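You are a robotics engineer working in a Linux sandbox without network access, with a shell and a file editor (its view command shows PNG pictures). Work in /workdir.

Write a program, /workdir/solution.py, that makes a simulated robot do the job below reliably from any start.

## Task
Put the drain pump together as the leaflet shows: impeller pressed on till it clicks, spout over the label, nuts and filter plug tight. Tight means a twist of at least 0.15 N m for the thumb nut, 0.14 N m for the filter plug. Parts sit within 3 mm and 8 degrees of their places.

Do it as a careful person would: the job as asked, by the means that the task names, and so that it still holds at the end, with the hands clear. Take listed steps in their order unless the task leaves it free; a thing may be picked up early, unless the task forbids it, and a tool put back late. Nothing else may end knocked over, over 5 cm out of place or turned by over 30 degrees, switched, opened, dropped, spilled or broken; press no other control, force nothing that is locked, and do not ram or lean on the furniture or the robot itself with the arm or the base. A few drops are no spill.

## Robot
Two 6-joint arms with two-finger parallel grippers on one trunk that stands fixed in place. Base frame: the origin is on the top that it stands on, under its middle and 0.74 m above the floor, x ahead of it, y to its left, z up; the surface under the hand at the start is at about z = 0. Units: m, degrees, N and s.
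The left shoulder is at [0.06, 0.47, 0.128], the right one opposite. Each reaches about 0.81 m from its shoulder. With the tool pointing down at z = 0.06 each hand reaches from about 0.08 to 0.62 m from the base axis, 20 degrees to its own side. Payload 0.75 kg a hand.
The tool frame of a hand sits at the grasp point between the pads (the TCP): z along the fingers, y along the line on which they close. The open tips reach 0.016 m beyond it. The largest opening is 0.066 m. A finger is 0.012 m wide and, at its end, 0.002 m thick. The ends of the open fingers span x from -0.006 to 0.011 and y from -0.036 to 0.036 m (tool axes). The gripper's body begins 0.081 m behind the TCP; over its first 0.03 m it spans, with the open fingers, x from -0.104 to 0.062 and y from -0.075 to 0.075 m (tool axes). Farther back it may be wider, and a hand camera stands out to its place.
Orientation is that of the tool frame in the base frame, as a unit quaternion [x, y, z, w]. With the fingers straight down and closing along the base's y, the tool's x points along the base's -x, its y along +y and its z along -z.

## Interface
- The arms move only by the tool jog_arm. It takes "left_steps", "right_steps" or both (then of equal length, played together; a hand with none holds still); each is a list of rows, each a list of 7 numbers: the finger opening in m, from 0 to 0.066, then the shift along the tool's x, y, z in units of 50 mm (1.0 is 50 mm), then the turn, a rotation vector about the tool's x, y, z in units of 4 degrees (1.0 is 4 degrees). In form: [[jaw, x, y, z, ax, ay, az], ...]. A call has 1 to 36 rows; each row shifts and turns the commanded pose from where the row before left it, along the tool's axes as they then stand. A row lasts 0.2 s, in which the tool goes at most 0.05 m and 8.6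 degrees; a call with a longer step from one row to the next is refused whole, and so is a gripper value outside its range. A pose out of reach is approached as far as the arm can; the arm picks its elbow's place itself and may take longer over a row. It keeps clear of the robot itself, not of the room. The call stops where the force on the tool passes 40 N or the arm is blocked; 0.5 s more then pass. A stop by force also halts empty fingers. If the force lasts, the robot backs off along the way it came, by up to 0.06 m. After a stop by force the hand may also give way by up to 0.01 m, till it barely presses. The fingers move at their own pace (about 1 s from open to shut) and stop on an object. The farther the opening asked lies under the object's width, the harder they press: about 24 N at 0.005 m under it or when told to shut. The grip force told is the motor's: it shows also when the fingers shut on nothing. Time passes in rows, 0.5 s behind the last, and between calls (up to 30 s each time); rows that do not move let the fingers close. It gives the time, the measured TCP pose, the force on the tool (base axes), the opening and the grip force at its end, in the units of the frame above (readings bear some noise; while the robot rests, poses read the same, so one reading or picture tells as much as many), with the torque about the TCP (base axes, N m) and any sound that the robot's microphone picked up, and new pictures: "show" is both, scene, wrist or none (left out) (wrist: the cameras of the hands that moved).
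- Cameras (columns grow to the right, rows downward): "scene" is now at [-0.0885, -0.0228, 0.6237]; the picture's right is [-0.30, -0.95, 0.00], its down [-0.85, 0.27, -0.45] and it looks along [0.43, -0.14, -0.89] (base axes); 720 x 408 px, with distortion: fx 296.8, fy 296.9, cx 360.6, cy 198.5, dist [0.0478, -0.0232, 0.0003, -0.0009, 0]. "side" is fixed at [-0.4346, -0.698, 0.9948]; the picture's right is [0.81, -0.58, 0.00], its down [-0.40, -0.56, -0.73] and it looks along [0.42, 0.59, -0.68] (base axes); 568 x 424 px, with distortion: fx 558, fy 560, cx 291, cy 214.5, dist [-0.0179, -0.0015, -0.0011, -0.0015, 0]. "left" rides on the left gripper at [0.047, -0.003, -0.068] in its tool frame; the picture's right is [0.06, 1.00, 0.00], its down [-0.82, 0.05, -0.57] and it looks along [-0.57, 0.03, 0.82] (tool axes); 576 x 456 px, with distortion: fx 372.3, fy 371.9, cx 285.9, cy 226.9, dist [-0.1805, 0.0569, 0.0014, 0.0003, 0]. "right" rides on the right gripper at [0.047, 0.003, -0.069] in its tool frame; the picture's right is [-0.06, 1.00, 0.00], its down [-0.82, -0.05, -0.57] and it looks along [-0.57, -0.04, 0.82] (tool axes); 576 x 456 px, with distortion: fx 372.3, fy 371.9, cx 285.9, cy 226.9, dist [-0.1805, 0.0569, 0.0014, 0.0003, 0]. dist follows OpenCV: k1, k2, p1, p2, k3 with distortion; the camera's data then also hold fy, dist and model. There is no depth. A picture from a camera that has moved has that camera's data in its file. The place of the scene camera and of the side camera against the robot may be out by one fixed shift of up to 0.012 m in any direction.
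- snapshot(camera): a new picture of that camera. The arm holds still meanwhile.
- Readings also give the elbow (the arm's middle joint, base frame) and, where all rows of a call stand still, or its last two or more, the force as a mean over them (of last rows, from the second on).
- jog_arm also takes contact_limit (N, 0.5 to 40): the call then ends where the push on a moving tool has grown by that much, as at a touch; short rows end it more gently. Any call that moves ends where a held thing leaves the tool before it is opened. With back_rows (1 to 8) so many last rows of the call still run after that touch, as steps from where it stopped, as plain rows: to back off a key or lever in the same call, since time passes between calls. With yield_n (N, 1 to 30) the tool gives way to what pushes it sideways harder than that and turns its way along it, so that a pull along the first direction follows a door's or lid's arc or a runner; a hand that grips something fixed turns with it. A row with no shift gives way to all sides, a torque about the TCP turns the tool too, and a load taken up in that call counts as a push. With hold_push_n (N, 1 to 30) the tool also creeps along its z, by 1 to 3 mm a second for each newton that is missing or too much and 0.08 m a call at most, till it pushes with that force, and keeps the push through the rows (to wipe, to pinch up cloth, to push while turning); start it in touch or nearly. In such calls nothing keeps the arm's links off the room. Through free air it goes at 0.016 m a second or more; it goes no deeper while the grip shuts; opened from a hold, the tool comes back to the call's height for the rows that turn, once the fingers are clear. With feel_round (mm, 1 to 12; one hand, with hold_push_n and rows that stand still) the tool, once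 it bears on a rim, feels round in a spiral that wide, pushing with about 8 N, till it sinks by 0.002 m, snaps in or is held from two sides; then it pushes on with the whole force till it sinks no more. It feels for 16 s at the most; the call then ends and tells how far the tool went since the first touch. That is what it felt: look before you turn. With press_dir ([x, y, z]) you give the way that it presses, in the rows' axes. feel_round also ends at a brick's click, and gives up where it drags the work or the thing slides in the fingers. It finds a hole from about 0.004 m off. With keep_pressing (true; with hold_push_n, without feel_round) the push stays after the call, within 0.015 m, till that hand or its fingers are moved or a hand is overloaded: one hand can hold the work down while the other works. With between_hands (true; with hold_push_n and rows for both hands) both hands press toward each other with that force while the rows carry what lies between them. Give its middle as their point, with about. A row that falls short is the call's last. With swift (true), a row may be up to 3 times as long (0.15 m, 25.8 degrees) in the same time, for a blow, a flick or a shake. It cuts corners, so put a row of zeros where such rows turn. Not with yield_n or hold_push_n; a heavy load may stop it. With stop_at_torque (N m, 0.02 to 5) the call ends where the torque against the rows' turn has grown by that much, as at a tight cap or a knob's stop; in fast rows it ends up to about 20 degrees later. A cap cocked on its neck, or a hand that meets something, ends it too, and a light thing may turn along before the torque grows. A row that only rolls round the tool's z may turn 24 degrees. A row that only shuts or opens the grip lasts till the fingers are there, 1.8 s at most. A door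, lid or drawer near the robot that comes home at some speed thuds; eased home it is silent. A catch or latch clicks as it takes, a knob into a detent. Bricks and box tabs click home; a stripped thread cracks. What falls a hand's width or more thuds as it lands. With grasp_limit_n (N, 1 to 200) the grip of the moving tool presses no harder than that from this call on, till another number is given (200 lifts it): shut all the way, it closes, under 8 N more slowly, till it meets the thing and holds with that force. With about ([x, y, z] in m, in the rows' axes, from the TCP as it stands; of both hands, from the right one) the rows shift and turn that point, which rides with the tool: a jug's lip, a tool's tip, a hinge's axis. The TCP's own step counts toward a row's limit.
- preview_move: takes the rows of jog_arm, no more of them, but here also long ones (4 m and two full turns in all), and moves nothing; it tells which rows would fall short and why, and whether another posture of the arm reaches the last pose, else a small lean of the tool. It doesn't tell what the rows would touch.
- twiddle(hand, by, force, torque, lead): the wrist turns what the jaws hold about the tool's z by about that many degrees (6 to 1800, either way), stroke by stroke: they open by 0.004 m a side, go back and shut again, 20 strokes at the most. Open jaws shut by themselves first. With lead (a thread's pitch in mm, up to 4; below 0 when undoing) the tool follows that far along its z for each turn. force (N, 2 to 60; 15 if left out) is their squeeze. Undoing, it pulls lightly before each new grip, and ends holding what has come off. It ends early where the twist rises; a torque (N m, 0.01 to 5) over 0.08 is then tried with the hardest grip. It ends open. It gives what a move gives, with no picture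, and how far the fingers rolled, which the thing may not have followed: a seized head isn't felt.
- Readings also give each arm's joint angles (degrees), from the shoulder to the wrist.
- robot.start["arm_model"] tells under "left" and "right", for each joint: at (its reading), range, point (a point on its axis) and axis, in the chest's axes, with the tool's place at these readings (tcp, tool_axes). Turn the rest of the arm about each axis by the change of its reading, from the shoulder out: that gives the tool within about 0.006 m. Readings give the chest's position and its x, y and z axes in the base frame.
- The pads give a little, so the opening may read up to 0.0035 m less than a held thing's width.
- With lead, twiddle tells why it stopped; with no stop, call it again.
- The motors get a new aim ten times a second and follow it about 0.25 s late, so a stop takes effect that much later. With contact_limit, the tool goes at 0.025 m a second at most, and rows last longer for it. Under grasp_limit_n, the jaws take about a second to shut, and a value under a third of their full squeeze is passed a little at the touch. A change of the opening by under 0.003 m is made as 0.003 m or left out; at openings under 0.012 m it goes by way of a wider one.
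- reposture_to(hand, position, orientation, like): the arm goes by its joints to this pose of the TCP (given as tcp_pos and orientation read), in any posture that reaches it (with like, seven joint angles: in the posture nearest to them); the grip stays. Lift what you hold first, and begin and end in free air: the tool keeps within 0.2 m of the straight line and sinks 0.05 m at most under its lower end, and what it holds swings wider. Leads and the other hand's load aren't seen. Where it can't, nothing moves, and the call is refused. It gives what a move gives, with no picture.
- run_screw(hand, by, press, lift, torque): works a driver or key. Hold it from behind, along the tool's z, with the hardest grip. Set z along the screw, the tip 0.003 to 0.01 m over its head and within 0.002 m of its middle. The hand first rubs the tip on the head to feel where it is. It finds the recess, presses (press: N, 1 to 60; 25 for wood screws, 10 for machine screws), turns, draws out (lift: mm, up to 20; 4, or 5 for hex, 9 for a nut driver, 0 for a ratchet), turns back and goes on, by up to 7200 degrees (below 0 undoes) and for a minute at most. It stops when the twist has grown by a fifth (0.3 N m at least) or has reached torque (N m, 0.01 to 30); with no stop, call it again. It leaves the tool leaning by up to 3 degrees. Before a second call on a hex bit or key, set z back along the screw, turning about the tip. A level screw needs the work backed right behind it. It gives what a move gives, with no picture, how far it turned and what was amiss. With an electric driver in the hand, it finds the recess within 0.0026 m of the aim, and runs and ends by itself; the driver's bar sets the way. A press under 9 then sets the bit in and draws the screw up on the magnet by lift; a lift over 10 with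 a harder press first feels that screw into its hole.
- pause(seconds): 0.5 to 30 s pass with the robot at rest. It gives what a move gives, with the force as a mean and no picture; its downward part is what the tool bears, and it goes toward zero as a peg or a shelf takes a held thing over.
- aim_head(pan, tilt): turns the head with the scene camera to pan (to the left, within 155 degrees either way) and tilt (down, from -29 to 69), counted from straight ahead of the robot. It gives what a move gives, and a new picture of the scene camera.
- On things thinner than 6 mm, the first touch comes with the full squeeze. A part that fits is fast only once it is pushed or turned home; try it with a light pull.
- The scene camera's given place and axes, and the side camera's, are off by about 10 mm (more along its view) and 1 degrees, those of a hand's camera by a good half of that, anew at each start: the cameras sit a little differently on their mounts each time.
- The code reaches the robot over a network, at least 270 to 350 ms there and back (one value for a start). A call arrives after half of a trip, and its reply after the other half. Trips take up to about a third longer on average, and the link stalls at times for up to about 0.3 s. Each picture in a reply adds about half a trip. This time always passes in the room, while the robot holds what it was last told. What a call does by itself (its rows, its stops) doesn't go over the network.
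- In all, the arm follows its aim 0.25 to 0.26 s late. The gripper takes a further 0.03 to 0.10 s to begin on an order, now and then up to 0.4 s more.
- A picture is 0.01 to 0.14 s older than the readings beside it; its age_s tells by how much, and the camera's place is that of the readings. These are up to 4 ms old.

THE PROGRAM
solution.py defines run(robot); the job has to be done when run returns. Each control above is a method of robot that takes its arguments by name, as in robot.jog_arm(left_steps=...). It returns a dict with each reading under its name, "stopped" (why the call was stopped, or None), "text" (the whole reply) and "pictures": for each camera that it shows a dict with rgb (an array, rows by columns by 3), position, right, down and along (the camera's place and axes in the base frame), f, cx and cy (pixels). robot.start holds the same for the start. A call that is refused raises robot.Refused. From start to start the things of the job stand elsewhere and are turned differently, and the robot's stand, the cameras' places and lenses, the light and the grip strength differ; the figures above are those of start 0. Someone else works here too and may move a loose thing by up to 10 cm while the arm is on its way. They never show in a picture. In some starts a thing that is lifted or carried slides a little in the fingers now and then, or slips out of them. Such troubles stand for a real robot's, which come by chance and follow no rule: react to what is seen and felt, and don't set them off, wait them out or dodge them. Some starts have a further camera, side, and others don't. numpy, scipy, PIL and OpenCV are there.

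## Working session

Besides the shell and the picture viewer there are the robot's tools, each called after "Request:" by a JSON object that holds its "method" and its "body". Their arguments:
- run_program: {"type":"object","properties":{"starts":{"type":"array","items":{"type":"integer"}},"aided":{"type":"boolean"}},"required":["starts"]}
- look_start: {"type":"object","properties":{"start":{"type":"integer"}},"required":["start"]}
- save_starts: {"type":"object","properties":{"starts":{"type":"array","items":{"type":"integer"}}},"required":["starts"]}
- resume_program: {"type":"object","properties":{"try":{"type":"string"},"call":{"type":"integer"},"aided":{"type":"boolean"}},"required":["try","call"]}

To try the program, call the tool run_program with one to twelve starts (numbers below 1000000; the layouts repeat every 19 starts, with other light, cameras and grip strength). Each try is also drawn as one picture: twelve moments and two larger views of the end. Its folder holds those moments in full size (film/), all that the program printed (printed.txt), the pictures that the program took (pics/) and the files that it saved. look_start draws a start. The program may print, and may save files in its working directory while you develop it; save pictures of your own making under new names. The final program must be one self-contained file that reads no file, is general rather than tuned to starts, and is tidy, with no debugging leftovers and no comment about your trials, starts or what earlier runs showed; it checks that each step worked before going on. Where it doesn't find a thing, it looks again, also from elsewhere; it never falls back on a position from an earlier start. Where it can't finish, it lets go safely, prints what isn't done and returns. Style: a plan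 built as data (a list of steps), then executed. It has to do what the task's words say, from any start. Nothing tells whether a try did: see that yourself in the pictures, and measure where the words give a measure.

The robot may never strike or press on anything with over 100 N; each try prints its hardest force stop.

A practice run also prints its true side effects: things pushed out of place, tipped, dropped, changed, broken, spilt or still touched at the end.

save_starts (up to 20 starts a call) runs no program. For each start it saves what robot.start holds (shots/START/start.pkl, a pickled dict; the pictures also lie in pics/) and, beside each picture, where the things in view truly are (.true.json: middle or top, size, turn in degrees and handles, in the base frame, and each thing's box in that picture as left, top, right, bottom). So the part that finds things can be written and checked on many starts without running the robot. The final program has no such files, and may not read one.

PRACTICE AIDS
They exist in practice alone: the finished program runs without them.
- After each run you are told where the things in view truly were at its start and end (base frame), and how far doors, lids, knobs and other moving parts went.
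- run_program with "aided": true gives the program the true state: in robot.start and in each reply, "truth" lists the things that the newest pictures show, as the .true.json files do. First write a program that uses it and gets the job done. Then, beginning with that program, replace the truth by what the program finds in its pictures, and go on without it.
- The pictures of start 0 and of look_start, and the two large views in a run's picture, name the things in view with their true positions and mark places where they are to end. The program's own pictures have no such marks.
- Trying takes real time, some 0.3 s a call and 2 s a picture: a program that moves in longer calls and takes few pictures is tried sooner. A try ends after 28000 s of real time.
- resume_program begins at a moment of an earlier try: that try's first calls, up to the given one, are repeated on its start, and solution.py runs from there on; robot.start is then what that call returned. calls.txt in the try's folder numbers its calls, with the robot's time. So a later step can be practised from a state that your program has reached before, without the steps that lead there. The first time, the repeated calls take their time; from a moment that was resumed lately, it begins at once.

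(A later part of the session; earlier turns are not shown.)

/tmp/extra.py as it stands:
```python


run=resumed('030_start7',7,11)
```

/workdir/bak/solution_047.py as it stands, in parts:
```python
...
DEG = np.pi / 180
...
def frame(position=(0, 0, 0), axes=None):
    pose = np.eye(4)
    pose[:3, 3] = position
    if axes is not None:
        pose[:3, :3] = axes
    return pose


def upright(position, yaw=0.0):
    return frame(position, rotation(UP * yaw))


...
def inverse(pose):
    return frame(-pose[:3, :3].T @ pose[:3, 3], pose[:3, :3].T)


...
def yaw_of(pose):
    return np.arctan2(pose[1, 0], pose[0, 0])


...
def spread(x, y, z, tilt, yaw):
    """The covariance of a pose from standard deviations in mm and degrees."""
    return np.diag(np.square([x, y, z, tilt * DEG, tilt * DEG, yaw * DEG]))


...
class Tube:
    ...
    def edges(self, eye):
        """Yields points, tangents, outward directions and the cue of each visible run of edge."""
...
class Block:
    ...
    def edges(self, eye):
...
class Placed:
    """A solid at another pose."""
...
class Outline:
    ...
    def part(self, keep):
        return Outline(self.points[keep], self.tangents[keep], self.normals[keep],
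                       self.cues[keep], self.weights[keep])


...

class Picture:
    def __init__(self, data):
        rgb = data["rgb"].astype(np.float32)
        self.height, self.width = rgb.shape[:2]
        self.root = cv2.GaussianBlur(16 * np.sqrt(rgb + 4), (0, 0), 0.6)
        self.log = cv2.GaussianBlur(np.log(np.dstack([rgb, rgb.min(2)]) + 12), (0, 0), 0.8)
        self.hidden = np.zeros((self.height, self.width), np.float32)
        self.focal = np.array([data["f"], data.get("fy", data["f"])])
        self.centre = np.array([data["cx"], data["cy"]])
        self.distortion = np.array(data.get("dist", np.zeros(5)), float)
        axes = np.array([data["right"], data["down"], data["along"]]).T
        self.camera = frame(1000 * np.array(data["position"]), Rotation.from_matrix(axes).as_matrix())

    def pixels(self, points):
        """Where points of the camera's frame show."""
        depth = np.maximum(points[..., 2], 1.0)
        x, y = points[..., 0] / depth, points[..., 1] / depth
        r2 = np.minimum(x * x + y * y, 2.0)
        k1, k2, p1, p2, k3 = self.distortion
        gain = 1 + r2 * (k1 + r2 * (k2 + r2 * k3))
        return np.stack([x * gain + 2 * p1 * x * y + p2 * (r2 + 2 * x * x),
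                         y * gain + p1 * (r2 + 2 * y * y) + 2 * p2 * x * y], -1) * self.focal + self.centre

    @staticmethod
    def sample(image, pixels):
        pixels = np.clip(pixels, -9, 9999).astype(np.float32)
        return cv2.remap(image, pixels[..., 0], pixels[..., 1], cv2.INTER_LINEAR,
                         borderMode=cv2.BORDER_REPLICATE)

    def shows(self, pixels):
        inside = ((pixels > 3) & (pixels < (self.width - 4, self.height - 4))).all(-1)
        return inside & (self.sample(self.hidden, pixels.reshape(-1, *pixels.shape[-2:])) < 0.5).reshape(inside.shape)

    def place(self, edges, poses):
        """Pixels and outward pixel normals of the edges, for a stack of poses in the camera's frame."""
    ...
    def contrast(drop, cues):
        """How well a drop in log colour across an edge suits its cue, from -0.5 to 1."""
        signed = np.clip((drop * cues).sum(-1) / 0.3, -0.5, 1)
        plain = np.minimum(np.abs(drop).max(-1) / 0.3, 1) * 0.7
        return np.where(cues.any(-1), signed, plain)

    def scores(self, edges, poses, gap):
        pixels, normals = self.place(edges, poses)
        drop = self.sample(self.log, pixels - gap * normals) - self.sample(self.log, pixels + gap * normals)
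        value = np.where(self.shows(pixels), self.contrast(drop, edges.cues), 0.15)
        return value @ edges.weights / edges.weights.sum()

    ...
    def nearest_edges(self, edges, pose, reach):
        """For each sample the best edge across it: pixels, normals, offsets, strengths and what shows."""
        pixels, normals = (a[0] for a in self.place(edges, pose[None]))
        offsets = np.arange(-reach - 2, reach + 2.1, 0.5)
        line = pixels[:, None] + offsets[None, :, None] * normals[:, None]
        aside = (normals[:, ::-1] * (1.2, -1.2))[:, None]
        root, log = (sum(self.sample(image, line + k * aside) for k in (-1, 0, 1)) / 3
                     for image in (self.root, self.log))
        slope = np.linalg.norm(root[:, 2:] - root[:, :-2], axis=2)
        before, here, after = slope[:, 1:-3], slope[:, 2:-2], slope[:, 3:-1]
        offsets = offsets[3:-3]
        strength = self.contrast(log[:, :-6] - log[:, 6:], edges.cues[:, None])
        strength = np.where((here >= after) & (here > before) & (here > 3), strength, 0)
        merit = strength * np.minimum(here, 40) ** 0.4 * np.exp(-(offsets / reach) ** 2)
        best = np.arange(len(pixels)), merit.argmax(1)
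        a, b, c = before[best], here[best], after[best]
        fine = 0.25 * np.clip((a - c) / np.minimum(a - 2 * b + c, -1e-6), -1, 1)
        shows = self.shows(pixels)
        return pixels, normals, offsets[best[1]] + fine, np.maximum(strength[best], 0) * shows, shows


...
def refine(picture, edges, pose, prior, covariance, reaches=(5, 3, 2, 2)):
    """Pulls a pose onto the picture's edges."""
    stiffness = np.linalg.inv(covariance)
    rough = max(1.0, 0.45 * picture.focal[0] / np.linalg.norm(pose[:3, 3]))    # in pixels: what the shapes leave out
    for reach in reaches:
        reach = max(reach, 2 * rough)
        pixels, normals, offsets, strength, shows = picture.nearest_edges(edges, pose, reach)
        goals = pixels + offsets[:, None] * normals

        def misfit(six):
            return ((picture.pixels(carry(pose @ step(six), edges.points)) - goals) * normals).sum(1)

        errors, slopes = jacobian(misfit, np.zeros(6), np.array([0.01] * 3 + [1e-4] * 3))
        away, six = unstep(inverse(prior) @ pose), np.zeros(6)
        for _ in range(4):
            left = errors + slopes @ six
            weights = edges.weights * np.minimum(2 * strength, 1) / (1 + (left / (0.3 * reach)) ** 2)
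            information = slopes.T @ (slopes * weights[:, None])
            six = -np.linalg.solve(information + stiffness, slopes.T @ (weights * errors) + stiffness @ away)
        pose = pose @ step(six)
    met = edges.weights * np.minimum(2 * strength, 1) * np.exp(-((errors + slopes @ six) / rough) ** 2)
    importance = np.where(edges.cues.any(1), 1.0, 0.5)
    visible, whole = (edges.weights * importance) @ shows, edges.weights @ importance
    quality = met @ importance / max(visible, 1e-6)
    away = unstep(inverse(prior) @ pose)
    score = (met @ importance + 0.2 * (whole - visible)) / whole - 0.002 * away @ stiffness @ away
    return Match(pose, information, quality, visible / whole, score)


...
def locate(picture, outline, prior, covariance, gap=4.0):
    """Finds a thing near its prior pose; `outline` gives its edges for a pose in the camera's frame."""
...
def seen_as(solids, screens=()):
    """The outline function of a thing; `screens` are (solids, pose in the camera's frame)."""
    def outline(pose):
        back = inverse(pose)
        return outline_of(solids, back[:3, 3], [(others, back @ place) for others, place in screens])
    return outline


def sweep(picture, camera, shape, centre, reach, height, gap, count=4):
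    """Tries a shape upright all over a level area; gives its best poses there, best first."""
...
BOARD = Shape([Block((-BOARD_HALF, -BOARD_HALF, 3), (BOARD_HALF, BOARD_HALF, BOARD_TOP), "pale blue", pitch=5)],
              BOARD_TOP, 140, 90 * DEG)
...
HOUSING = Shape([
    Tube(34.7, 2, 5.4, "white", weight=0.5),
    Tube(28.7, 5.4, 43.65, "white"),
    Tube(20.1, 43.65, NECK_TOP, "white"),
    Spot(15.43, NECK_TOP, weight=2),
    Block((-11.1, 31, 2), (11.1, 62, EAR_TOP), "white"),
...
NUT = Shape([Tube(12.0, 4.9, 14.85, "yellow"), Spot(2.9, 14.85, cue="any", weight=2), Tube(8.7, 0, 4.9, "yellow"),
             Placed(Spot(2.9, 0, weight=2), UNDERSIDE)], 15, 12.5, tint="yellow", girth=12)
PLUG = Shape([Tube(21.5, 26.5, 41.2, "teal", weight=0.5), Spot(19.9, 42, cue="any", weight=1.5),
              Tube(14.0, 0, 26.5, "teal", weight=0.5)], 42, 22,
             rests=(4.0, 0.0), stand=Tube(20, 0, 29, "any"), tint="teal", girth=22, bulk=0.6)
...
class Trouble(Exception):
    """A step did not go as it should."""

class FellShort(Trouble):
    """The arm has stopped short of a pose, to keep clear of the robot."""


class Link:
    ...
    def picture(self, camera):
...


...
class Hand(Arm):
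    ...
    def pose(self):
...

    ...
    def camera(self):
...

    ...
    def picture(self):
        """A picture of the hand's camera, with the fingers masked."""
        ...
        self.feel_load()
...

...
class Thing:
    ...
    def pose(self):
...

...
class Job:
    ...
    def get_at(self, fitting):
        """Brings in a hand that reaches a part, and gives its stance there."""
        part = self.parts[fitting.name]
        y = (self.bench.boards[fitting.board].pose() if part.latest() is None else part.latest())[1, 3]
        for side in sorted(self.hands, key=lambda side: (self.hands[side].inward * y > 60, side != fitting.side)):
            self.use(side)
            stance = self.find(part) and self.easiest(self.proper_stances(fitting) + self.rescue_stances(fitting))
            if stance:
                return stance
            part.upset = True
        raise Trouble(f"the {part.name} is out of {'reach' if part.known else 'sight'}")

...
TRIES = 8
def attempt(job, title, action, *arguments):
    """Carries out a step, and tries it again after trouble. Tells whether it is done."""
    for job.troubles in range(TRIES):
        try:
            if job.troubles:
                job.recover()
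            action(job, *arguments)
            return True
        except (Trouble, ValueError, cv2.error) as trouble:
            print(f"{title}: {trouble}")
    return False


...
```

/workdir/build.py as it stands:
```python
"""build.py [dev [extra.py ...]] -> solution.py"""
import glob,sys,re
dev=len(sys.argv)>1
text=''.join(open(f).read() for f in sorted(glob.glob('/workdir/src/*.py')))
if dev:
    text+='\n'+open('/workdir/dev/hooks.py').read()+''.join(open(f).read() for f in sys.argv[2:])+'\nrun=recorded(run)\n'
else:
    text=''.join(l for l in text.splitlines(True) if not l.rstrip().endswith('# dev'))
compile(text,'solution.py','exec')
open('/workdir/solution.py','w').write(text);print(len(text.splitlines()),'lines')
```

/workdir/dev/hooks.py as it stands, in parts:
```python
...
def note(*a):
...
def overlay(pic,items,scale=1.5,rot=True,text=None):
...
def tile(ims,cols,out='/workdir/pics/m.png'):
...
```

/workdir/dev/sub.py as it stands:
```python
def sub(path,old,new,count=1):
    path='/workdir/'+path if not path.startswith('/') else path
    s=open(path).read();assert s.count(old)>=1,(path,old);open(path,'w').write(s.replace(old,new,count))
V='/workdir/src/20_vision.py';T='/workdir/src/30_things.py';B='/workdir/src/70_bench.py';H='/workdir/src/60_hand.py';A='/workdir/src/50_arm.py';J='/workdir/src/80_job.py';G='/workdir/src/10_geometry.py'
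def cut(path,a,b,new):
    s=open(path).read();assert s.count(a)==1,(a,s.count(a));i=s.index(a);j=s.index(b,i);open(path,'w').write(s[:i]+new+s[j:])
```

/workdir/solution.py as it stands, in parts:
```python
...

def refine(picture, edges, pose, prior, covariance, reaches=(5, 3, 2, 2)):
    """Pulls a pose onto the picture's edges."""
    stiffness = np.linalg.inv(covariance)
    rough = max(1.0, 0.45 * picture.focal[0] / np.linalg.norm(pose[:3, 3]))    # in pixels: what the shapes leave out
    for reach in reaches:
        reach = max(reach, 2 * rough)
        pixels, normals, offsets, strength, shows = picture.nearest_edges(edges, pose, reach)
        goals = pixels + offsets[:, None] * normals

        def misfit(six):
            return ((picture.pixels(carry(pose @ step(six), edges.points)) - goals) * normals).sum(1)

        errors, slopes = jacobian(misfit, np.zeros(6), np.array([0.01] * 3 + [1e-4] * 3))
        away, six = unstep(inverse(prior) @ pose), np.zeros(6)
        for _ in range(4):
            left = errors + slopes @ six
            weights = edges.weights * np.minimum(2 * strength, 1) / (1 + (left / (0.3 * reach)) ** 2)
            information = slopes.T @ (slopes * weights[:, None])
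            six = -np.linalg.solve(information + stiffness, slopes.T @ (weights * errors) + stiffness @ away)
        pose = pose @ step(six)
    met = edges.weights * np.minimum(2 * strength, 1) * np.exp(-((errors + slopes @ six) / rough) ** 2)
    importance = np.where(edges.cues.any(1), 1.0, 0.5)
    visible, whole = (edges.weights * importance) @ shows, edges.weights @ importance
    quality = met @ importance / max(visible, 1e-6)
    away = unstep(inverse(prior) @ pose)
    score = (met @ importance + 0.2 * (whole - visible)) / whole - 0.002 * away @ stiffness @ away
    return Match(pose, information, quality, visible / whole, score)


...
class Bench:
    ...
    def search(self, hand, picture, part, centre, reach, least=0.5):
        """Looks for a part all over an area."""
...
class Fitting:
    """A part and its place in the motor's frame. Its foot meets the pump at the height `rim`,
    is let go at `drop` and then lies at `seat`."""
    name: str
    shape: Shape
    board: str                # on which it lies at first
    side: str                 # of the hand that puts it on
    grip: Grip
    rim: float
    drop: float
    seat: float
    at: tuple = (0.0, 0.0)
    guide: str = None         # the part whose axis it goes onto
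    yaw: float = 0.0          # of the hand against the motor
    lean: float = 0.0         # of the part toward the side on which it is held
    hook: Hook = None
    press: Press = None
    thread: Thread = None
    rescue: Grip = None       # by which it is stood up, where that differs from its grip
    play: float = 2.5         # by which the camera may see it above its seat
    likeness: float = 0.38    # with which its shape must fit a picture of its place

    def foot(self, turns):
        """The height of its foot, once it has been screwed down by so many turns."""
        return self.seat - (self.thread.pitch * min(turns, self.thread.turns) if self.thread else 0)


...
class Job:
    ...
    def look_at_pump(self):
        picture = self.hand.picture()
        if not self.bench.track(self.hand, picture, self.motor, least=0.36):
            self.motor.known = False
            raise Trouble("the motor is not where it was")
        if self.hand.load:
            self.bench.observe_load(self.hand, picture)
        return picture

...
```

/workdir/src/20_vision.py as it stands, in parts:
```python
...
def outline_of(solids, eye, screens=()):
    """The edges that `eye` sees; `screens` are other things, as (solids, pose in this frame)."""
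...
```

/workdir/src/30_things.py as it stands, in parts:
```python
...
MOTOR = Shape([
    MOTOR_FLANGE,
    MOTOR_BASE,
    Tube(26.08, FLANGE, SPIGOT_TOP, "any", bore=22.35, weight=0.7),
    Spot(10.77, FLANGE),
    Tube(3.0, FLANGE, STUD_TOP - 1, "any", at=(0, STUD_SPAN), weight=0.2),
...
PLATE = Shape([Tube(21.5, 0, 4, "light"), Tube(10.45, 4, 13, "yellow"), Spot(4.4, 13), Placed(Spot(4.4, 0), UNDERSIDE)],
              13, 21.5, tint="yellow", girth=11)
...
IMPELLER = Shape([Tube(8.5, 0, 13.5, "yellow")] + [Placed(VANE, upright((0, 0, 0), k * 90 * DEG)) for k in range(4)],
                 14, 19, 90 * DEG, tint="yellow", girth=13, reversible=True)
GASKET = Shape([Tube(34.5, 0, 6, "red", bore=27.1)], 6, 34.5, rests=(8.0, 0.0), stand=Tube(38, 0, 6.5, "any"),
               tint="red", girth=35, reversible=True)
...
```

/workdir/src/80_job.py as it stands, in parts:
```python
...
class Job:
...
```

View /workdir/pics/m223.png

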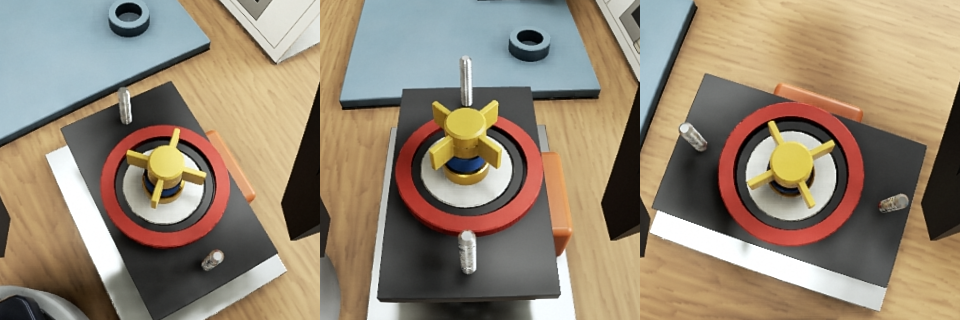

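```bash
cd /workdir && python3 - <<'E'
exec(open('/workdir/dev/sub.py').read())
sub(V,'''class Picture:
    def __init__(self, data):
        rgb = data["rgb"].astype(np.float32)
        self.height, self.width = rgb.shape[:2]
''','''class Picture:
    """A camera's picture. In one that is overexposed, the highlights are stretched, and what is pure white
    tells nothing of a thing's colour, nor that the thing is missing."""

    def __init__(self, data):
        rgb = data["rgb"].astype(np.float32)
        self.height, self.width = rgb.shape[:2]
        self.white = np.inf    # the logarithm from which a pixel is pure white
        if np.mean(rgb.min(2) > 245) > 0.22:
            rgb, self.white = np.interp(rgb, (0, 210, 248), (0, 210, 360)).astype(np.float32), np.log(350)
''')
sub(V,'''    @staticmethod
    def contrast(drop, cues):
        """How well a drop in log colour across an edge suits its cue, from -0.5 to 1."""
''','''    def washed_out(self, pixels):
        return self.sample(self.log, pixels)[..., 3] > self.white

    def contrast(self, inner, outer, cues):
        """How well the log colours on both sides of an edge suit its cue, from -0.5 to 1."""
        drop = inner - outer
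''')
sub(V,'''        return np.where(cues.any(-1), signed, plain)
''','''        colourless = (np.maximum(inner[..., 3], outer[..., 3]) > self.white) & (plain > signed)
        return np.where(cues.any(-1) & ~colourless, signed, plain)
''')
sub(V,'''        drop = self.sample(self.log, pixels - gap * normals) - self.sample(self.log, pixels + gap * normals)
        value = np.where(self.shows(pixels), self.contrast(drop, edges.cues), 0.15)
''','''        inner, outer = self.sample(self.log, pixels - gap * normals), self.sample(self.log, pixels + gap * normals)
        shows = self.shows(pixels) & (np.minimum(inner[..., 3], outer[..., 3]) < self.white)
        value = np.where(shows, self.contrast(inner, outer, edges.cues), 0.15)
''')
sub(V,'self.contrast(log[:, :-6] - log[:, 6:], ','self.contrast(log[:, :-6], log[:, 6:], ')
sub(V,'''    importance = np.where(''','''    met = np.maximum(met, 0.33 * edges.weights * shows * picture.washed_out(pixels[None])[0])
    importance = np.where(''')
sub(A,'''class FellShort(''','''class Missing(Trouble):
    """Both hands have searched the whole table for a part in vain."""


class FellShort(''')
sub(J,'''raise Trouble(f"the {part.name} is out of {''','''raise Missing(f"the {part.name} is out of {''')
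sub(J,'''    for job.troubles in range(TRIES):
''','''    job.troubles = 0
    while job.troubles < TRIES:
''')
sub(J,'''            print(f"{title}: {trouble}")
''','''            print(f"{title}: {trouble}")
            job.troubles += TRIES // 2 if isinstance(trouble, Missing) else 1
''')
E
python3 build.py dev; cat dev/common.py | head; cat dev/r.py; sed -n 70,95p dev/hooks.py | cut -c1-170
cat > dev/gl.py <<'E'
exec(open('/workdir/dev/common.py').read())
import json,sys
def load(n):
    D='/workdir/runs/048_start230/pics/'
    d=json.load(open(f'{D}{n}_right.json'));d['rgb']=cv2.imread(f'{D}{n}_right.png')[:,:,::-1];return Picture(d)
ims=[]
for n in (432,437,441):
    p=load(n)
    B=upright((143,-189,0),-7*DEG)
    # the camera's true place, from the nuts, the plug and the board as one rigid thing
    solids=[Placed(s,inverse(B)@upright(at)) for sh,at in ((NUT,(87,-192,11)),(NUT,(80,-246,11)),(PLUG,(100,-128,15))) for s in sh.solids]+BOARD.solids
    m=locate(p,seen_as(solids),inverse(p.camera)@B,spread(12,12,8,2,3));p.camera=B@inverse(m.pose);back=inverse(p.camera);items=[]
    print(n,'rig',round(m.quality,2))
    for name,sh in (('housing',HOUSING),('nut',NUT),('plug',PLUG)):
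        lift=np.mean(sh.rests);turn=8 if sh.period else .1
        fit=lambda pose:locate(p,seen_as(sh.solids,[([sh.stand],back@frame((*pose[:2,3],11)))] if sh.stand else []),back@pose,spread(4,4,1+lift,.7,turn),3)
        ms=[fit(pose) for pose in sweep(p,p.camera,sh,(143,-189),140,lambda s:11+lift,max(3,sh.radius/9))]
        ms.sort(key=lambda m:-m.score)
        print('  ',name,[(round(float(m.score),2),round(float(m.quality),2),(p.camera@m.pose)[:2,3].round().tolist(),round(yaw_of(p.camera@m.pose)/DEG)) for m in ms[:3]])
        items.append((seen_as(sh.solids)(ms[0].pose),ms[0].pose))
    ims.append(overlay(p,items,1))
tile(ims,3)
E
python3 dev/gl.py
```

```text
2246 lines
import glob,pickle,json,sys
for f in sorted(glob.glob('/workdir/src/*.py'))+['/workdir/dev/hooks.py']: exec(compile(open(f).read(),f,'exec'))
import sys,subprocess
# r.py RUN FIRST [LAST] [python statement] : builds a resuming solution and tells the call to resume at
run,first=sys.argv[1],int(sys.argv[2]);last=sys.argv[3] if len(sys.argv)>3 else 99
open('/tmp/extra.py','w').write(f"\n{sys.argv[4] if len(sys.argv)>4 else ''}\nrun=resumed('{run}',{first},{last})\n")
subprocess.run(['python3','/workdir/build.py','dev','/tmp/extra.py'])
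print([l for l in open(f'/workdir/runs/{run}/log.txt') if f'=== step {first} ' in l])
def resumed(path,first,last=99):
    def run(robot):
        job=restore('/workdir/runs/'+path+f'/state_{first}.pkl',robot);job.fittings=FITTINGS
        for h in job.hands.values(): h.__dict__.setdefault('drag',0.02);h.inward=-1 if h.side=='left' else 1
        for p in job.parts.values(): p.__dict__.setdefault('turns',0.0)
        for index in range(first,min(last+1,len(PLAN))):
            if index>first: checkpoint(job,index)
            if not attempt(job,*PLAN[index]): print('NOT DONE',PLAN[index][0]);return
        checkpoint(job,index+1)
        if last>=len(PLAN): attempt(job,'clear',Job.retire)
    return run
432 rig 0.49
   housing [(0.37, 0.38, [183.0, -225.0], 172), (0.33, 0.33, [123.0, -207.0], 78), (0.32, 0.32, [68.0, -180.0], 137)]
   nut [(0.61, 0.61, [80.0, -246.0], 0), (0.6, 0.6, [87.0, -192.0], 0), (0.36, 0.36, [38.0, -170.0], 0)]
   plug [(0.6, 0.6, [100.0, -128.0], 0), (0.38, 0.38, [70.0, -104.0], 0), (0.3, 0.3, [54.0, -213.0], 0)]
437 rig 0.51
   housing [(0.35, 0.37, [198.0, -225.0], -7), (0.32, 0.33, [86.0, -161.0], 110), (0.3, 0.31, [60.0, -16.0], -128)]
   nut [(0.73, 0.73, [80.0, -246.0], 0), (0.45, 0.45, [87.0, -192.0], 0), (0.37, 0.39, [162.0, -205.0], 0)]
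   plug [(0.51, 0.51, [100.0, -126.0], 0), (0.36, 0.36, [69.0, -256.0], 0), (0.35, 0.35, [44.0, -60.0], 0)]
441 rig 0.51
   housing [(0.49, 0.49, [197.0, -227.0], -8), (0.34, 0.36, [128.0, -201.0], 62), (0.33, 0.34, [73.0, -173.0], 134)]
   nut [(0.66, 0.66, [87.0, -192.0], 0), (0.61, 0.61, [80.0, -246.0], 0), (0.36, 0.36, [152.0, -225.0], 0)]
   plug [(0.57, 0.58, [100.0, -128.0], 0), (0.35, 0.35, [68.0, -122.0], 0), (0.29, 0.29, [65.0, -145.0], 0)]
```

View /workdir/pics/m.png

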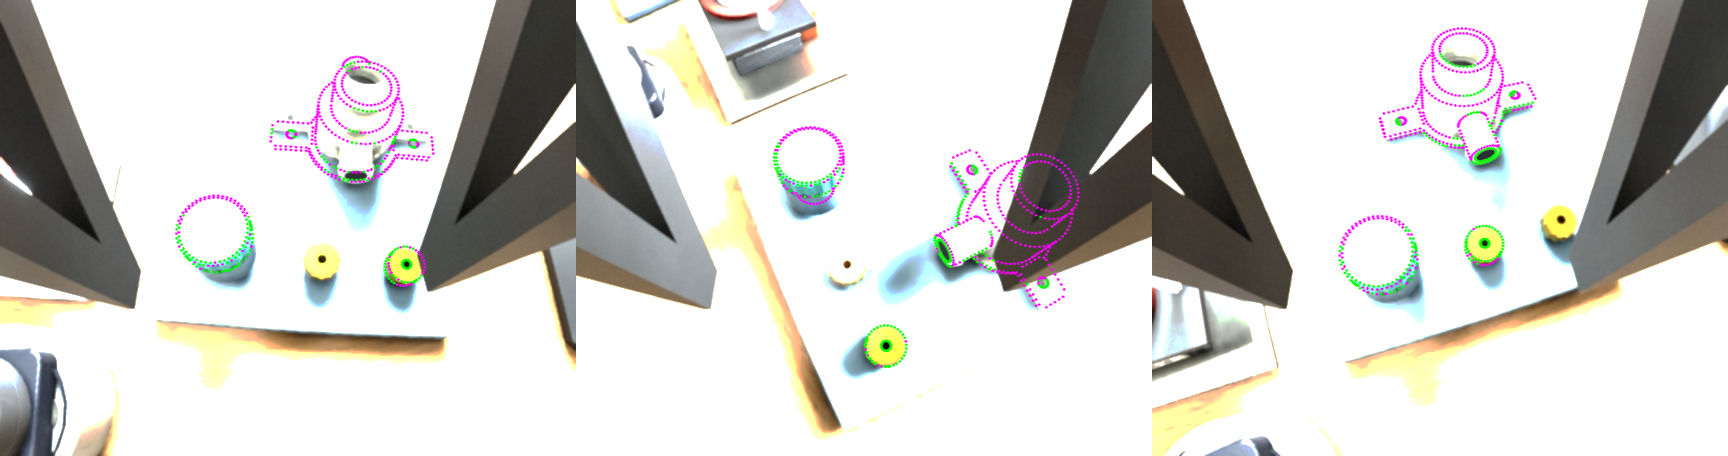

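```bash
cd /workdir && cat > dev/gl2.py <<'E'
import glob,json,sys,pickle
a,b,c=sys.argv[1:4]
for f in sorted(glob.glob('/workdir/src/*.py'))+['/workdir/dev/hooks.py']:
    exec(compile(open(f).read().replace('(0, 210, 248), (0, 210, 360)',f'(0,{a},248),(0,{a},{b})').replace('np.log(350)',f'np.log(({b}+12)*.94)').replace('0.33 * edges',c+' * edges'),f,'exec'))
def load(n):
    D='/workdir/runs/048_start230/pics/'
    d=json.load(open(f'{D}{n}_right.json'));d['rgb']=cv2.imread(f'{D}{n}_right.png')[:,:,::-1];return Picture(d)
out=[]
for n in (432,441):
    p=load(n);B=upright((197,-226,11),-7*DEG)
    solids=[Placed(s,inverse(B)@upright(at)) for sh,at in ((NUT,(87,-192,11)),(NUT,(80,-246,11)),(PLUG,(100,-128,15))) for s in sh.solids]+[Placed(BOARD.solids[0],inverse(B)@upright((143,-189,0),-7*DEG))]
    m=locate(p,seen_as(solids),inverse(p.camera)@B,spread(12,12,8,2,3))
    q=[locate(p,seen_as(HOUSING.solids),m.pose@upright((0,0,0),y*DEG),spread(4,4,1,.7,8),3).score for y in (0,90,180,270)]
    out.append(np.round(q,2))
for n in (406,410,415,419,424,428):
    p=load(n);M=upright((130,37,0),-4*DEG)
    hid=[(GASKET.solids,upright((0,0,56))),(PLATE.solids,upright((0,0,56))),(IMPELLER.solids,upright((0,0,78)))]
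    out.append(round(locate(p,lambda pose:outline_of(MOTOR.solids,inverse(pose)[:3,3],hid),inverse(p.camera)@M,spread(15,15,8,2,3)).quality,2))
print(a,b,c,*out)
E
export OMP_NUM_THREADS=1 OPENBLAS_NUM_THREADS=1; python3 -c "
import cv2,numpy as np
im=cv2.imread('/workdir/runs/048_start230/pics/432_right.png')[::-1,::-1][20:120,150:250].min(2);print(np.percentile(im,[0.1,1,10,50]))"
for p in "210 360 0.33" "210 480 0.33" "180 480 0.33" "228 400 0.33" "210 480 0.37" "210 360 0.37"; do python3 dev/gl2.py $p; done
```

```text
[251. 251. 253. 255.]
210 360 0.33 [0.48 0.39 0.44 0.38] [0.49 0.41 0.43 0.41] 0.49 0.6 0.5 0.58 0.64 0.52
210 480 0.33 [0.49 0.38 0.44 0.38] [0.49 0.4  0.42 0.4 ] 0.49 0.6 0.5 0.58 0.65 0.52
180 480 0.33 [0.49 0.38 0.44 0.39] [0.49 0.41 0.44 0.41] 0.47 0.6 0.53 0.57 0.64 0.5
228 400 0.33 [0.49 0.38 0.45 0.38] [0.5  0.4  0.45 0.38] 0.51 0.59 0.5 0.55 0.56 0.53
210 480 0.37 [0.51 0.4  0.47 0.41] [0.51 0.43 0.45 0.43] 0.5 0.6 0.51 0.59 0.66 0.54
210 360 0.37 [0.5  0.42 0.47 0.41] [0.51 0.44 0.46 0.44] 0.5 0.61 0.51 0.59 0.65 0.54
```

```bash
cd /workdir && python3 - <<'E'
exec(open('/workdir/dev/sub.py').read())
sub(V,'(0, 210, 248), (0, 210, 360)).astype(np.float32), np.log(350)','(0, 220, 248), (0, 220, 420)).astype(np.float32), np.log(405)')
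sub(V,'0.33 * edges','0.38 * edges')
E
cat > dev/e16.py <<'E'

_views=Job.views
Job.views=lambda self,part:_views(self,part)[:5]
E
python3 build.py dev dev/e16.py
```

```text
2249 lines
```

Request:
{"method": "run_program", "body": {"starts": [230,78], "aided": true}}

```text
start 230: the program ran to its end; ended at 2426 s after 1349 calls; force stops 0; side effects: none; picture: runs/050_start230/film.png
truly, at the start (base frame, m): pump motor middle [0.13, 0.036, 0.044], turned -94.0 degrees; rotor middle [0.18, 0.2, 0.041], turned -90.0 degrees; bearing plate middle [0.08, 0.31, 0.018], turned -90.0 degrees; shaft seal middle [0.08, 0.25, 0.016], turned -90.0 degrees; gasket ring middle [0.18, 0.295, 0.022], turned -90.0 degrees; pump housing middle [0.186, -0.224, 0.044], turned -97.0 degrees; impeller middle [0.08, 0.19, 0.018], turned -90.0 degrees; thumb nut middle [0.087, -0.192, 0.019], turned -7.0 degrees; thumb nut middle [0.08, -0.246, 0.019], turned -7.0 degrees; filter plug middle [0.1, -0.128, 0.036], turned -7.0 degrees; pump leaflet middle [0.367, 0.316, 0.133], turned -96.0 degrees; rotor board middle [0.13, 0.25, 0.012], turned -90.0 degrees; housing board middle [0.143, -0.189, 0.021], turned -97.0 degrees
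truly, at the end (base frame, m): pump motor middle [0.129, 0.036, 0.044], turned -97.0 degrees; rotor middle [0.129, 0.035, 0.056], turned -101.0 degrees; bearing plate middle [0.129, 0.036, 0.063], turned -73.0 degrees; shaft seal middle [0.128, 0.035, 0.074], turned -101.0 degrees; gasket ring middle [0.13, 0.036, 0.059], turned 174.0 degrees; pump housing middle [0.118, 0.039, 0.095], turned -98.0 degrees; impeller middle [0.129, 0.035, 0.085], turned -146.0 degrees; thumb nut middle [0.135, 0.083, 0.076], turned 156.0 degrees; thumb nut middle [0.124, -0.011, 0.077], turned 76.0 degrees; filter plug middle [0.129, 0.037, 0.123], turned 40.0 degrees; pump leaflet middle [0.367, 0.316, 0.133], turned -96.0 degrees; rotor board middle [0.13, 0.25, 0.012], turned -90.0 degrees; housing board middle [0.143, -0.189, 0.021], turned -97.0 degrees
The pump is put together.

start 78: the program ran to its end; ended at 2353 s after 1325 calls; force stops 0; side effects: none; picture: runs/050_start78/film.png
truly, at the start (base frame, m): pump motor middle [0.13, 0.036, 0.044], turned -94.0 degrees; rotor middle [0.18, 0.2, 0.041], turned -90.0 degrees; bearing plate middle [0.08, 0.31, 0.018], turned -90.0 degrees; shaft seal middle [0.08, 0.25, 0.016], turned -90.0 degrees; gasket ring middle [0.18, 0.295, 0.022], turned -90.0 degrees; pump housing middle [0.186, -0.224, 0.044], turned -97.0 degrees; impeller middle [0.08, 0.19, 0.018], turned -90.0 degrees; thumb nut middle [0.087, -0.192, 0.019], turned -7.0 degrees; thumb nut middle [0.08, -0.246, 0.019], turned -7.0 degrees; filter plug middle [0.1, -0.128, 0.036], turned -7.0 degrees; pump leaflet middle [0.367, 0.316, 0.133], turned -96.0 degrees; rotor board middle [0.13, 0.25, 0.012], turned -90.0 degrees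; housing board middle [0.143, -0.189, 0.021], turned -97.0 degrees
truly, at the end (base frame, m): pump motor middle [0.131, 0.035, 0.044], turned -96.0 degrees; rotor middle [0.132, 0.035, 0.056], turned -96.0 degrees; bearing plate middle [0.132, 0.035, 0.063], turned -73.0 degrees; shaft seal middle [0.132, 0.035, 0.074], turned -95.0 degrees; gasket ring middle [0.132, 0.036, 0.059], turned 174.0 degrees; pump housing middle [0.121, 0.037, 0.095], turned -97.0 degrees; impeller middle [0.132, 0.035, 0.085], turned -139.0 degrees; thumb nut middle [0.126, -0.012, 0.077], turned 91.0 degrees; thumb nut middle [0.137, 0.082, 0.076], turned -154.0 degrees; filter plug middle [0.132, 0.036, 0.123], turned 40.0 degrees; pump leaflet middle [0.367, 0.316, 0.133], turned -96.0 degrees; rotor board middle [0.13, 0.25, 0.012], turned -90.0 degrees; housing board middle [0.143, -0.189, 0.021], turned -97.0 degrees
The pump is put together.
```

```bash
cd /workdir; awk '/=== step 6/{f=1} /=== step 7/{f=0} f' runs/050_start230/log.txt | grep -E "see |search|askew|placed|enter|grip|fingers" | cut -c1-150; echo; awk '/=== step 7/{f=1} f' runs/050_start230/log.txt | grep -E "MISSED|askew|search" | cut -c1-130 | head -30
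```

```text
[393] fingers right 0.92 [-1.36 -0.08 10.56]
[393] see motor q 0.60 seen 0.96 d [ 17.9  -10.66   3.02  -1.71   0.94   0.38] 
[397] fingers right 0.91 [-1.49  0.02 10.63]
[397] see motor q 0.59 seen 1.00 d [-1.49  3.82  0.4   0.12  0.7  -0.12] 
[401] fingers right 0.95 [-1.52  0.05 10.65]
[401] see motor q 0.69 seen 0.98 d [-1.99 -3.3  -0.6  -0.71 -0.03 -0.29] 
[405] see right board q 0.39 seen 0.91 d [ 29.65 -14.8    0.04   0.    -0.07   0.66] MISSED
[405] see right board q 0.45 seen 0.89 d [30.54 -8.14  0.12  0.01 -0.14 -0.28] MISSED
[405] see right board q 0.39 seen 0.91 d [ 29.61 -14.81   0.01   0.    -0.07   0.67] MISSED
[405] search right nut ['0.65@[  89. -196.]', '0.71@[  82. -250.]', '0.34@[  28. -258.]', '0.24@[  19. -122.]']
[405] see right nut q 0.77 seen 0.93 d [ 0.41 -0.47 -1.73  0.58 -0.2  -0.01] 
[405] search left nut ['0.65@[  89. -196.]', '0.40@[  28. -268.]', '0.42@[  28. -264.]']
[405] see left nut q 0.65 seen 1.00 d [ 2.09 -0.57 -6.68  0.23 -0.2  -0.03] 
[405] search filter plug ['0.60@[ 102. -131.]', '0.58@[ 101. -131.]', '0.38@[ 118. -222.]', '0.34@[  54. -217.]']
[405] see filter plug q 0.60 seen 1.00 d [-0.05  0.    0.65 -0.03  0.03  0.01] 
[405] search housing ['0.53@[ 198. -229.]', '0.37@[ 119. -210.]', '0.37@[  62. -232.]', '0.29@[ 33. -37.]']
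[405] search housing ['0.53@[ 198. -229.]', '0.50@[ 198. -229.]', '0.40@[ 193. -227.]', '0.43@[ 199. -230.]']
[405] see housing q 0.52 seen 1.00 d [-0.04 -0.14  1.37  0.1   0.26 -0.16] 
[409] see right board q 0.39 seen 0.18 d [-0.17 -0.8  -0.    0.   -0.   -1.49] MISSED
[409] see housing q 0.54 seen 0.90 d [-1.56  4.15 -1.25 -0.12 -0.48  0.13] 
[412] see right board q 0.51 seen 0.19 d [  1.11 -11.54   0.    -0.     0.    -0.19] 
[412] see housing q 0.58 seen 0.91 d [-0.08  0.48 -0.64 -0.06 -0.59 -0.  ] 
[416] see right board q 0.70 seen 0.15 d [-6.02  0.1  -0.17  0.03 -0.    0.23] 
[416] see housing q 0.63 seen 0.91 d [-0.29 -0.14 -0.13 -0.14 -0.35  0.02] 
[426] grip 40.00 27.90 [ 3.75 -0.13 64.89]
[434] see motor q 0.98 seen 0.27 d [-1.02 -0.   -0.37 -0.01  0.05 -0.09] 
[438] see motor q 0.96 seen 0.32 d [-0.   -0.53 -0.06 -0.   -0.    0.  ] 
[444] see motor q 0.97 seen 0.31 d [-0.14  0.01  0.45  0.    0.03 -0.03] 
[457] see motor q 0.97 seen 0.28 d [-0.09  0.13 -0.22  0.01  0.03 -0.09] 
[457] enter load [ 0.62 -0.35 84.23] tilt [-0.05  0.09] F [0.6, 5.2, -0.1] w 40.00 TRUE rel [-9.  0.] z [ 83. 149.] yaw -94.0 tilt 0
[465] see motor q 0.53 seen 0.92 d [ 0.27 -0.3   0.49  0.02  0.21 -0.09] 
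[465] askew housing q 0.62 seen 0.96
[465] placed housing [-0.02  0.63 -0.6  -0.02 -0.43  0.12] TRUE rel [-11.   1.] z [ 62. 128.] yaw -94.0 tilt 0
[465] see housing q 0.62 seen 0.96 d [-0.1   0.61 -0.66 -0.03 -0.3   0.08] 

[469] see right board q 0.38 seen 0.92 d [33.65  3.48  0.05 -0.   -0.08 -0.92] MISSED
[469] see right board q 0.37 seen 0.91 d [33.58  3.42  0.05  0.   -0.07 -0.94] MISSED
[469] see right board q 0.42 seen 0.92 d [35.76 -6.39 -0.03 -0.01 -0.04  0.92] MISSED
[473] see right board q 0.40 seen 0.60 d [59.41 15.29  0.03  0.   -0.02 -5.35] MISSED
[476] see right board q 0.42 seen 0.29 d [-0.42 -0.22 -0.    0.   -0.   -0.19] MISSED
[482] see right board q 0.38 seen 0.58 d [60.06 10.85  0.02  0.    0.   -7.71] MISSED
[518] askew right nut q 0.69 seen 1.00
[685] askew right nut q 0.65 seen 1.00
[689] see right board q 0.42 seen 0.91 d [35.43  2.29  0.01  0.   -0.04  0.81] MISSED
[689] see right board q 0.44 seen 0.89 d [36.08 -6.25  0.02 -0.01 -0.1  -0.04] MISSED
[689] see right board q 0.44 seen 0.90 d [36.12  1.81  0.05 -0.   -0.09 -0.15] MISSED
[746] see motor q 0.82 seen 0.03 d [-0.79 -0.18  0.08  0.    0.05  0.11] MISSED
[749] see motor q 0.00 seen 0.00 d [0. 0. 0. 0. 0. 0.] MISSED
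[761] see motor q 0.00 seen 0.00 d [0. 0. 0. 0. 0. 0.] MISSED
[799] askew left nut q 0.71 seen 1.00
[954] askew left nut q 0.60 seen 1.00
[1215] see right board q 0.38 seen 0.46 d [0. 0. 0. 0. 0. 0.] MISSED
[1218] see right board q 0.38 seen 0.42 d [0. 0. 0. 0. 0. 0.] MISSED
[1222] see right board q 0.38 seen 0.40 d [0. 0. 0. 0. 0. 0.] MISSED
[1262] askew filter plug q 0.60 seen 1.00
[1318] askew filter plug q 0.63 seen 1.00
```

```bash
cd /workdir && python3 - <<'E'
import glob,re,collections
qs=collections.defaultdict(list)
for d in sorted(glob.glob('/workdir/runs/04[356]_start*')):
    for l in open(d+'/log.txt'):
        m=re.search(r'askew (.*?) q (\S+)',l)
        if m: qs[m[1]].append(float(m[2]))
for k in qs: print(k,len(qs[k]),sorted(q for q in qs[k] if q>.33)[:6])
exec(open('/workdir/dev/sub.py').read())
sub(J,'likeness: float = 0.38','likeness: float = 0.42')
sub(J,'least=0.36','least=0.39')
sub(V,'''    met = np.maximum(met, 0.38 * edges''','''    met = np.maximum(met, BLANK * edges''')
sub(V,'''def refine(''','''BLANK = 0.38    # the quality of a match on pure white: too little for a thing to count as seen


def refine(''')
E
python3 build.py; grep -c "truth\|# dev\|note(" solution.py; grep -n '.\{121,\}' solution.py; tail -32 solution.py
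export OMP_NUM_THREADS=1 OPENBLAS_NUM_THREADS=1; (for r in 046_start100 050_start78; do timeout 270 python3 dev/same.py runs/$r 2>&1 | tail -2; done) & (for r in 050_start230 046_start109; do timeout 270 python3 dev/same.py runs/$r 2>&1 | tail -2; done); wait
```

```text
rotor 44 [0.59, 0.62, 0.63, 0.64, 0.65, 0.65]
bearing plate 38 [0.73, 0.76, 0.76, 0.78, 0.79, 0.79]
seal 34 [0.74, 0.8, 0.81, 0.82, 0.82, 0.83]
impeller 34 [0.47, 0.49, 0.51, 0.53, 0.54, 0.54]
gasket 37 [0.6, 0.63, 0.65, 0.65, 0.66, 0.66]
housing 34 [0.54, 0.54, 0.54, 0.55, 0.57, 0.57]
right nut 46 [0.59, 0.62, 0.62, 0.62, 0.62, 0.63]
left nut 45 [0.62, 0.63, 0.63, 0.63, 0.63, 0.64]
filter plug 45 [0.58, 0.62, 0.64, 0.64, 0.64, 0.65]
ghost 202 [0.34, 0.34, 0.34, 0.34, 0.34, 0.34]
2127 lines
0
    ("tighten the right nut", Job.tighten, RIGHT_NUT),
    ("go over the left nut again", Job.tighten, LEFT_NUT),
    ("screw the filter plug in", Job.run_down, PLUG_IN),
    ("tighten the filter plug", Job.tighten, PLUG_IN),
]
TRIES = 8


def attempt(job, title, action, *arguments):
    """Carries out a step, and tries it again after trouble. Tells whether it is done."""
    job.troubles = 0
    while job.troubles < TRIES:
        try:
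            if job.troubles:
                job.recover()
            action(job, *arguments)
            return True
        except (Trouble, ValueError, cv2.error) as trouble:
            print(f"{title}: {trouble}")
            job.troubles += TRIES // 2 if isinstance(trouble, Missing) else 1
    return False


def run(robot):
    job = Job(robot, FITTINGS)
    for index, step_of_plan in enumerate(PLAN):
        if not attempt(job, *step_of_plan):
            print("Not done:", "; ".join(title for title, *_ in PLAN[index:]))
            break
    else:
        print("The pump is put together.")
    attempt(job, "take the hand clear", Job.retire)
The pump is put together.
runs/050_start230 1349 of 1349 worst 0 95 s
The pump is put together.
runs/046_start100 1475 of 1475 worst 0 134 s
The pump is put together.
runs/050_start78 1325 of 1325 worst 0 89 s
The pump is put together.
runs/046_start109 1470 of 1470 worst 0 137 s
```

```bash
cd /workdir && sed -i 's/likeness: float = 0.42/likeness: float = 0.40/' src/80_job.py && python3 build.py && cp -r src bak/src_051 && cp solution.py bak/solution_051.py && md5sum solution.py
```

```text
2127 lines
9b1f0844c9a08552754416497af810c2  solution.py
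```

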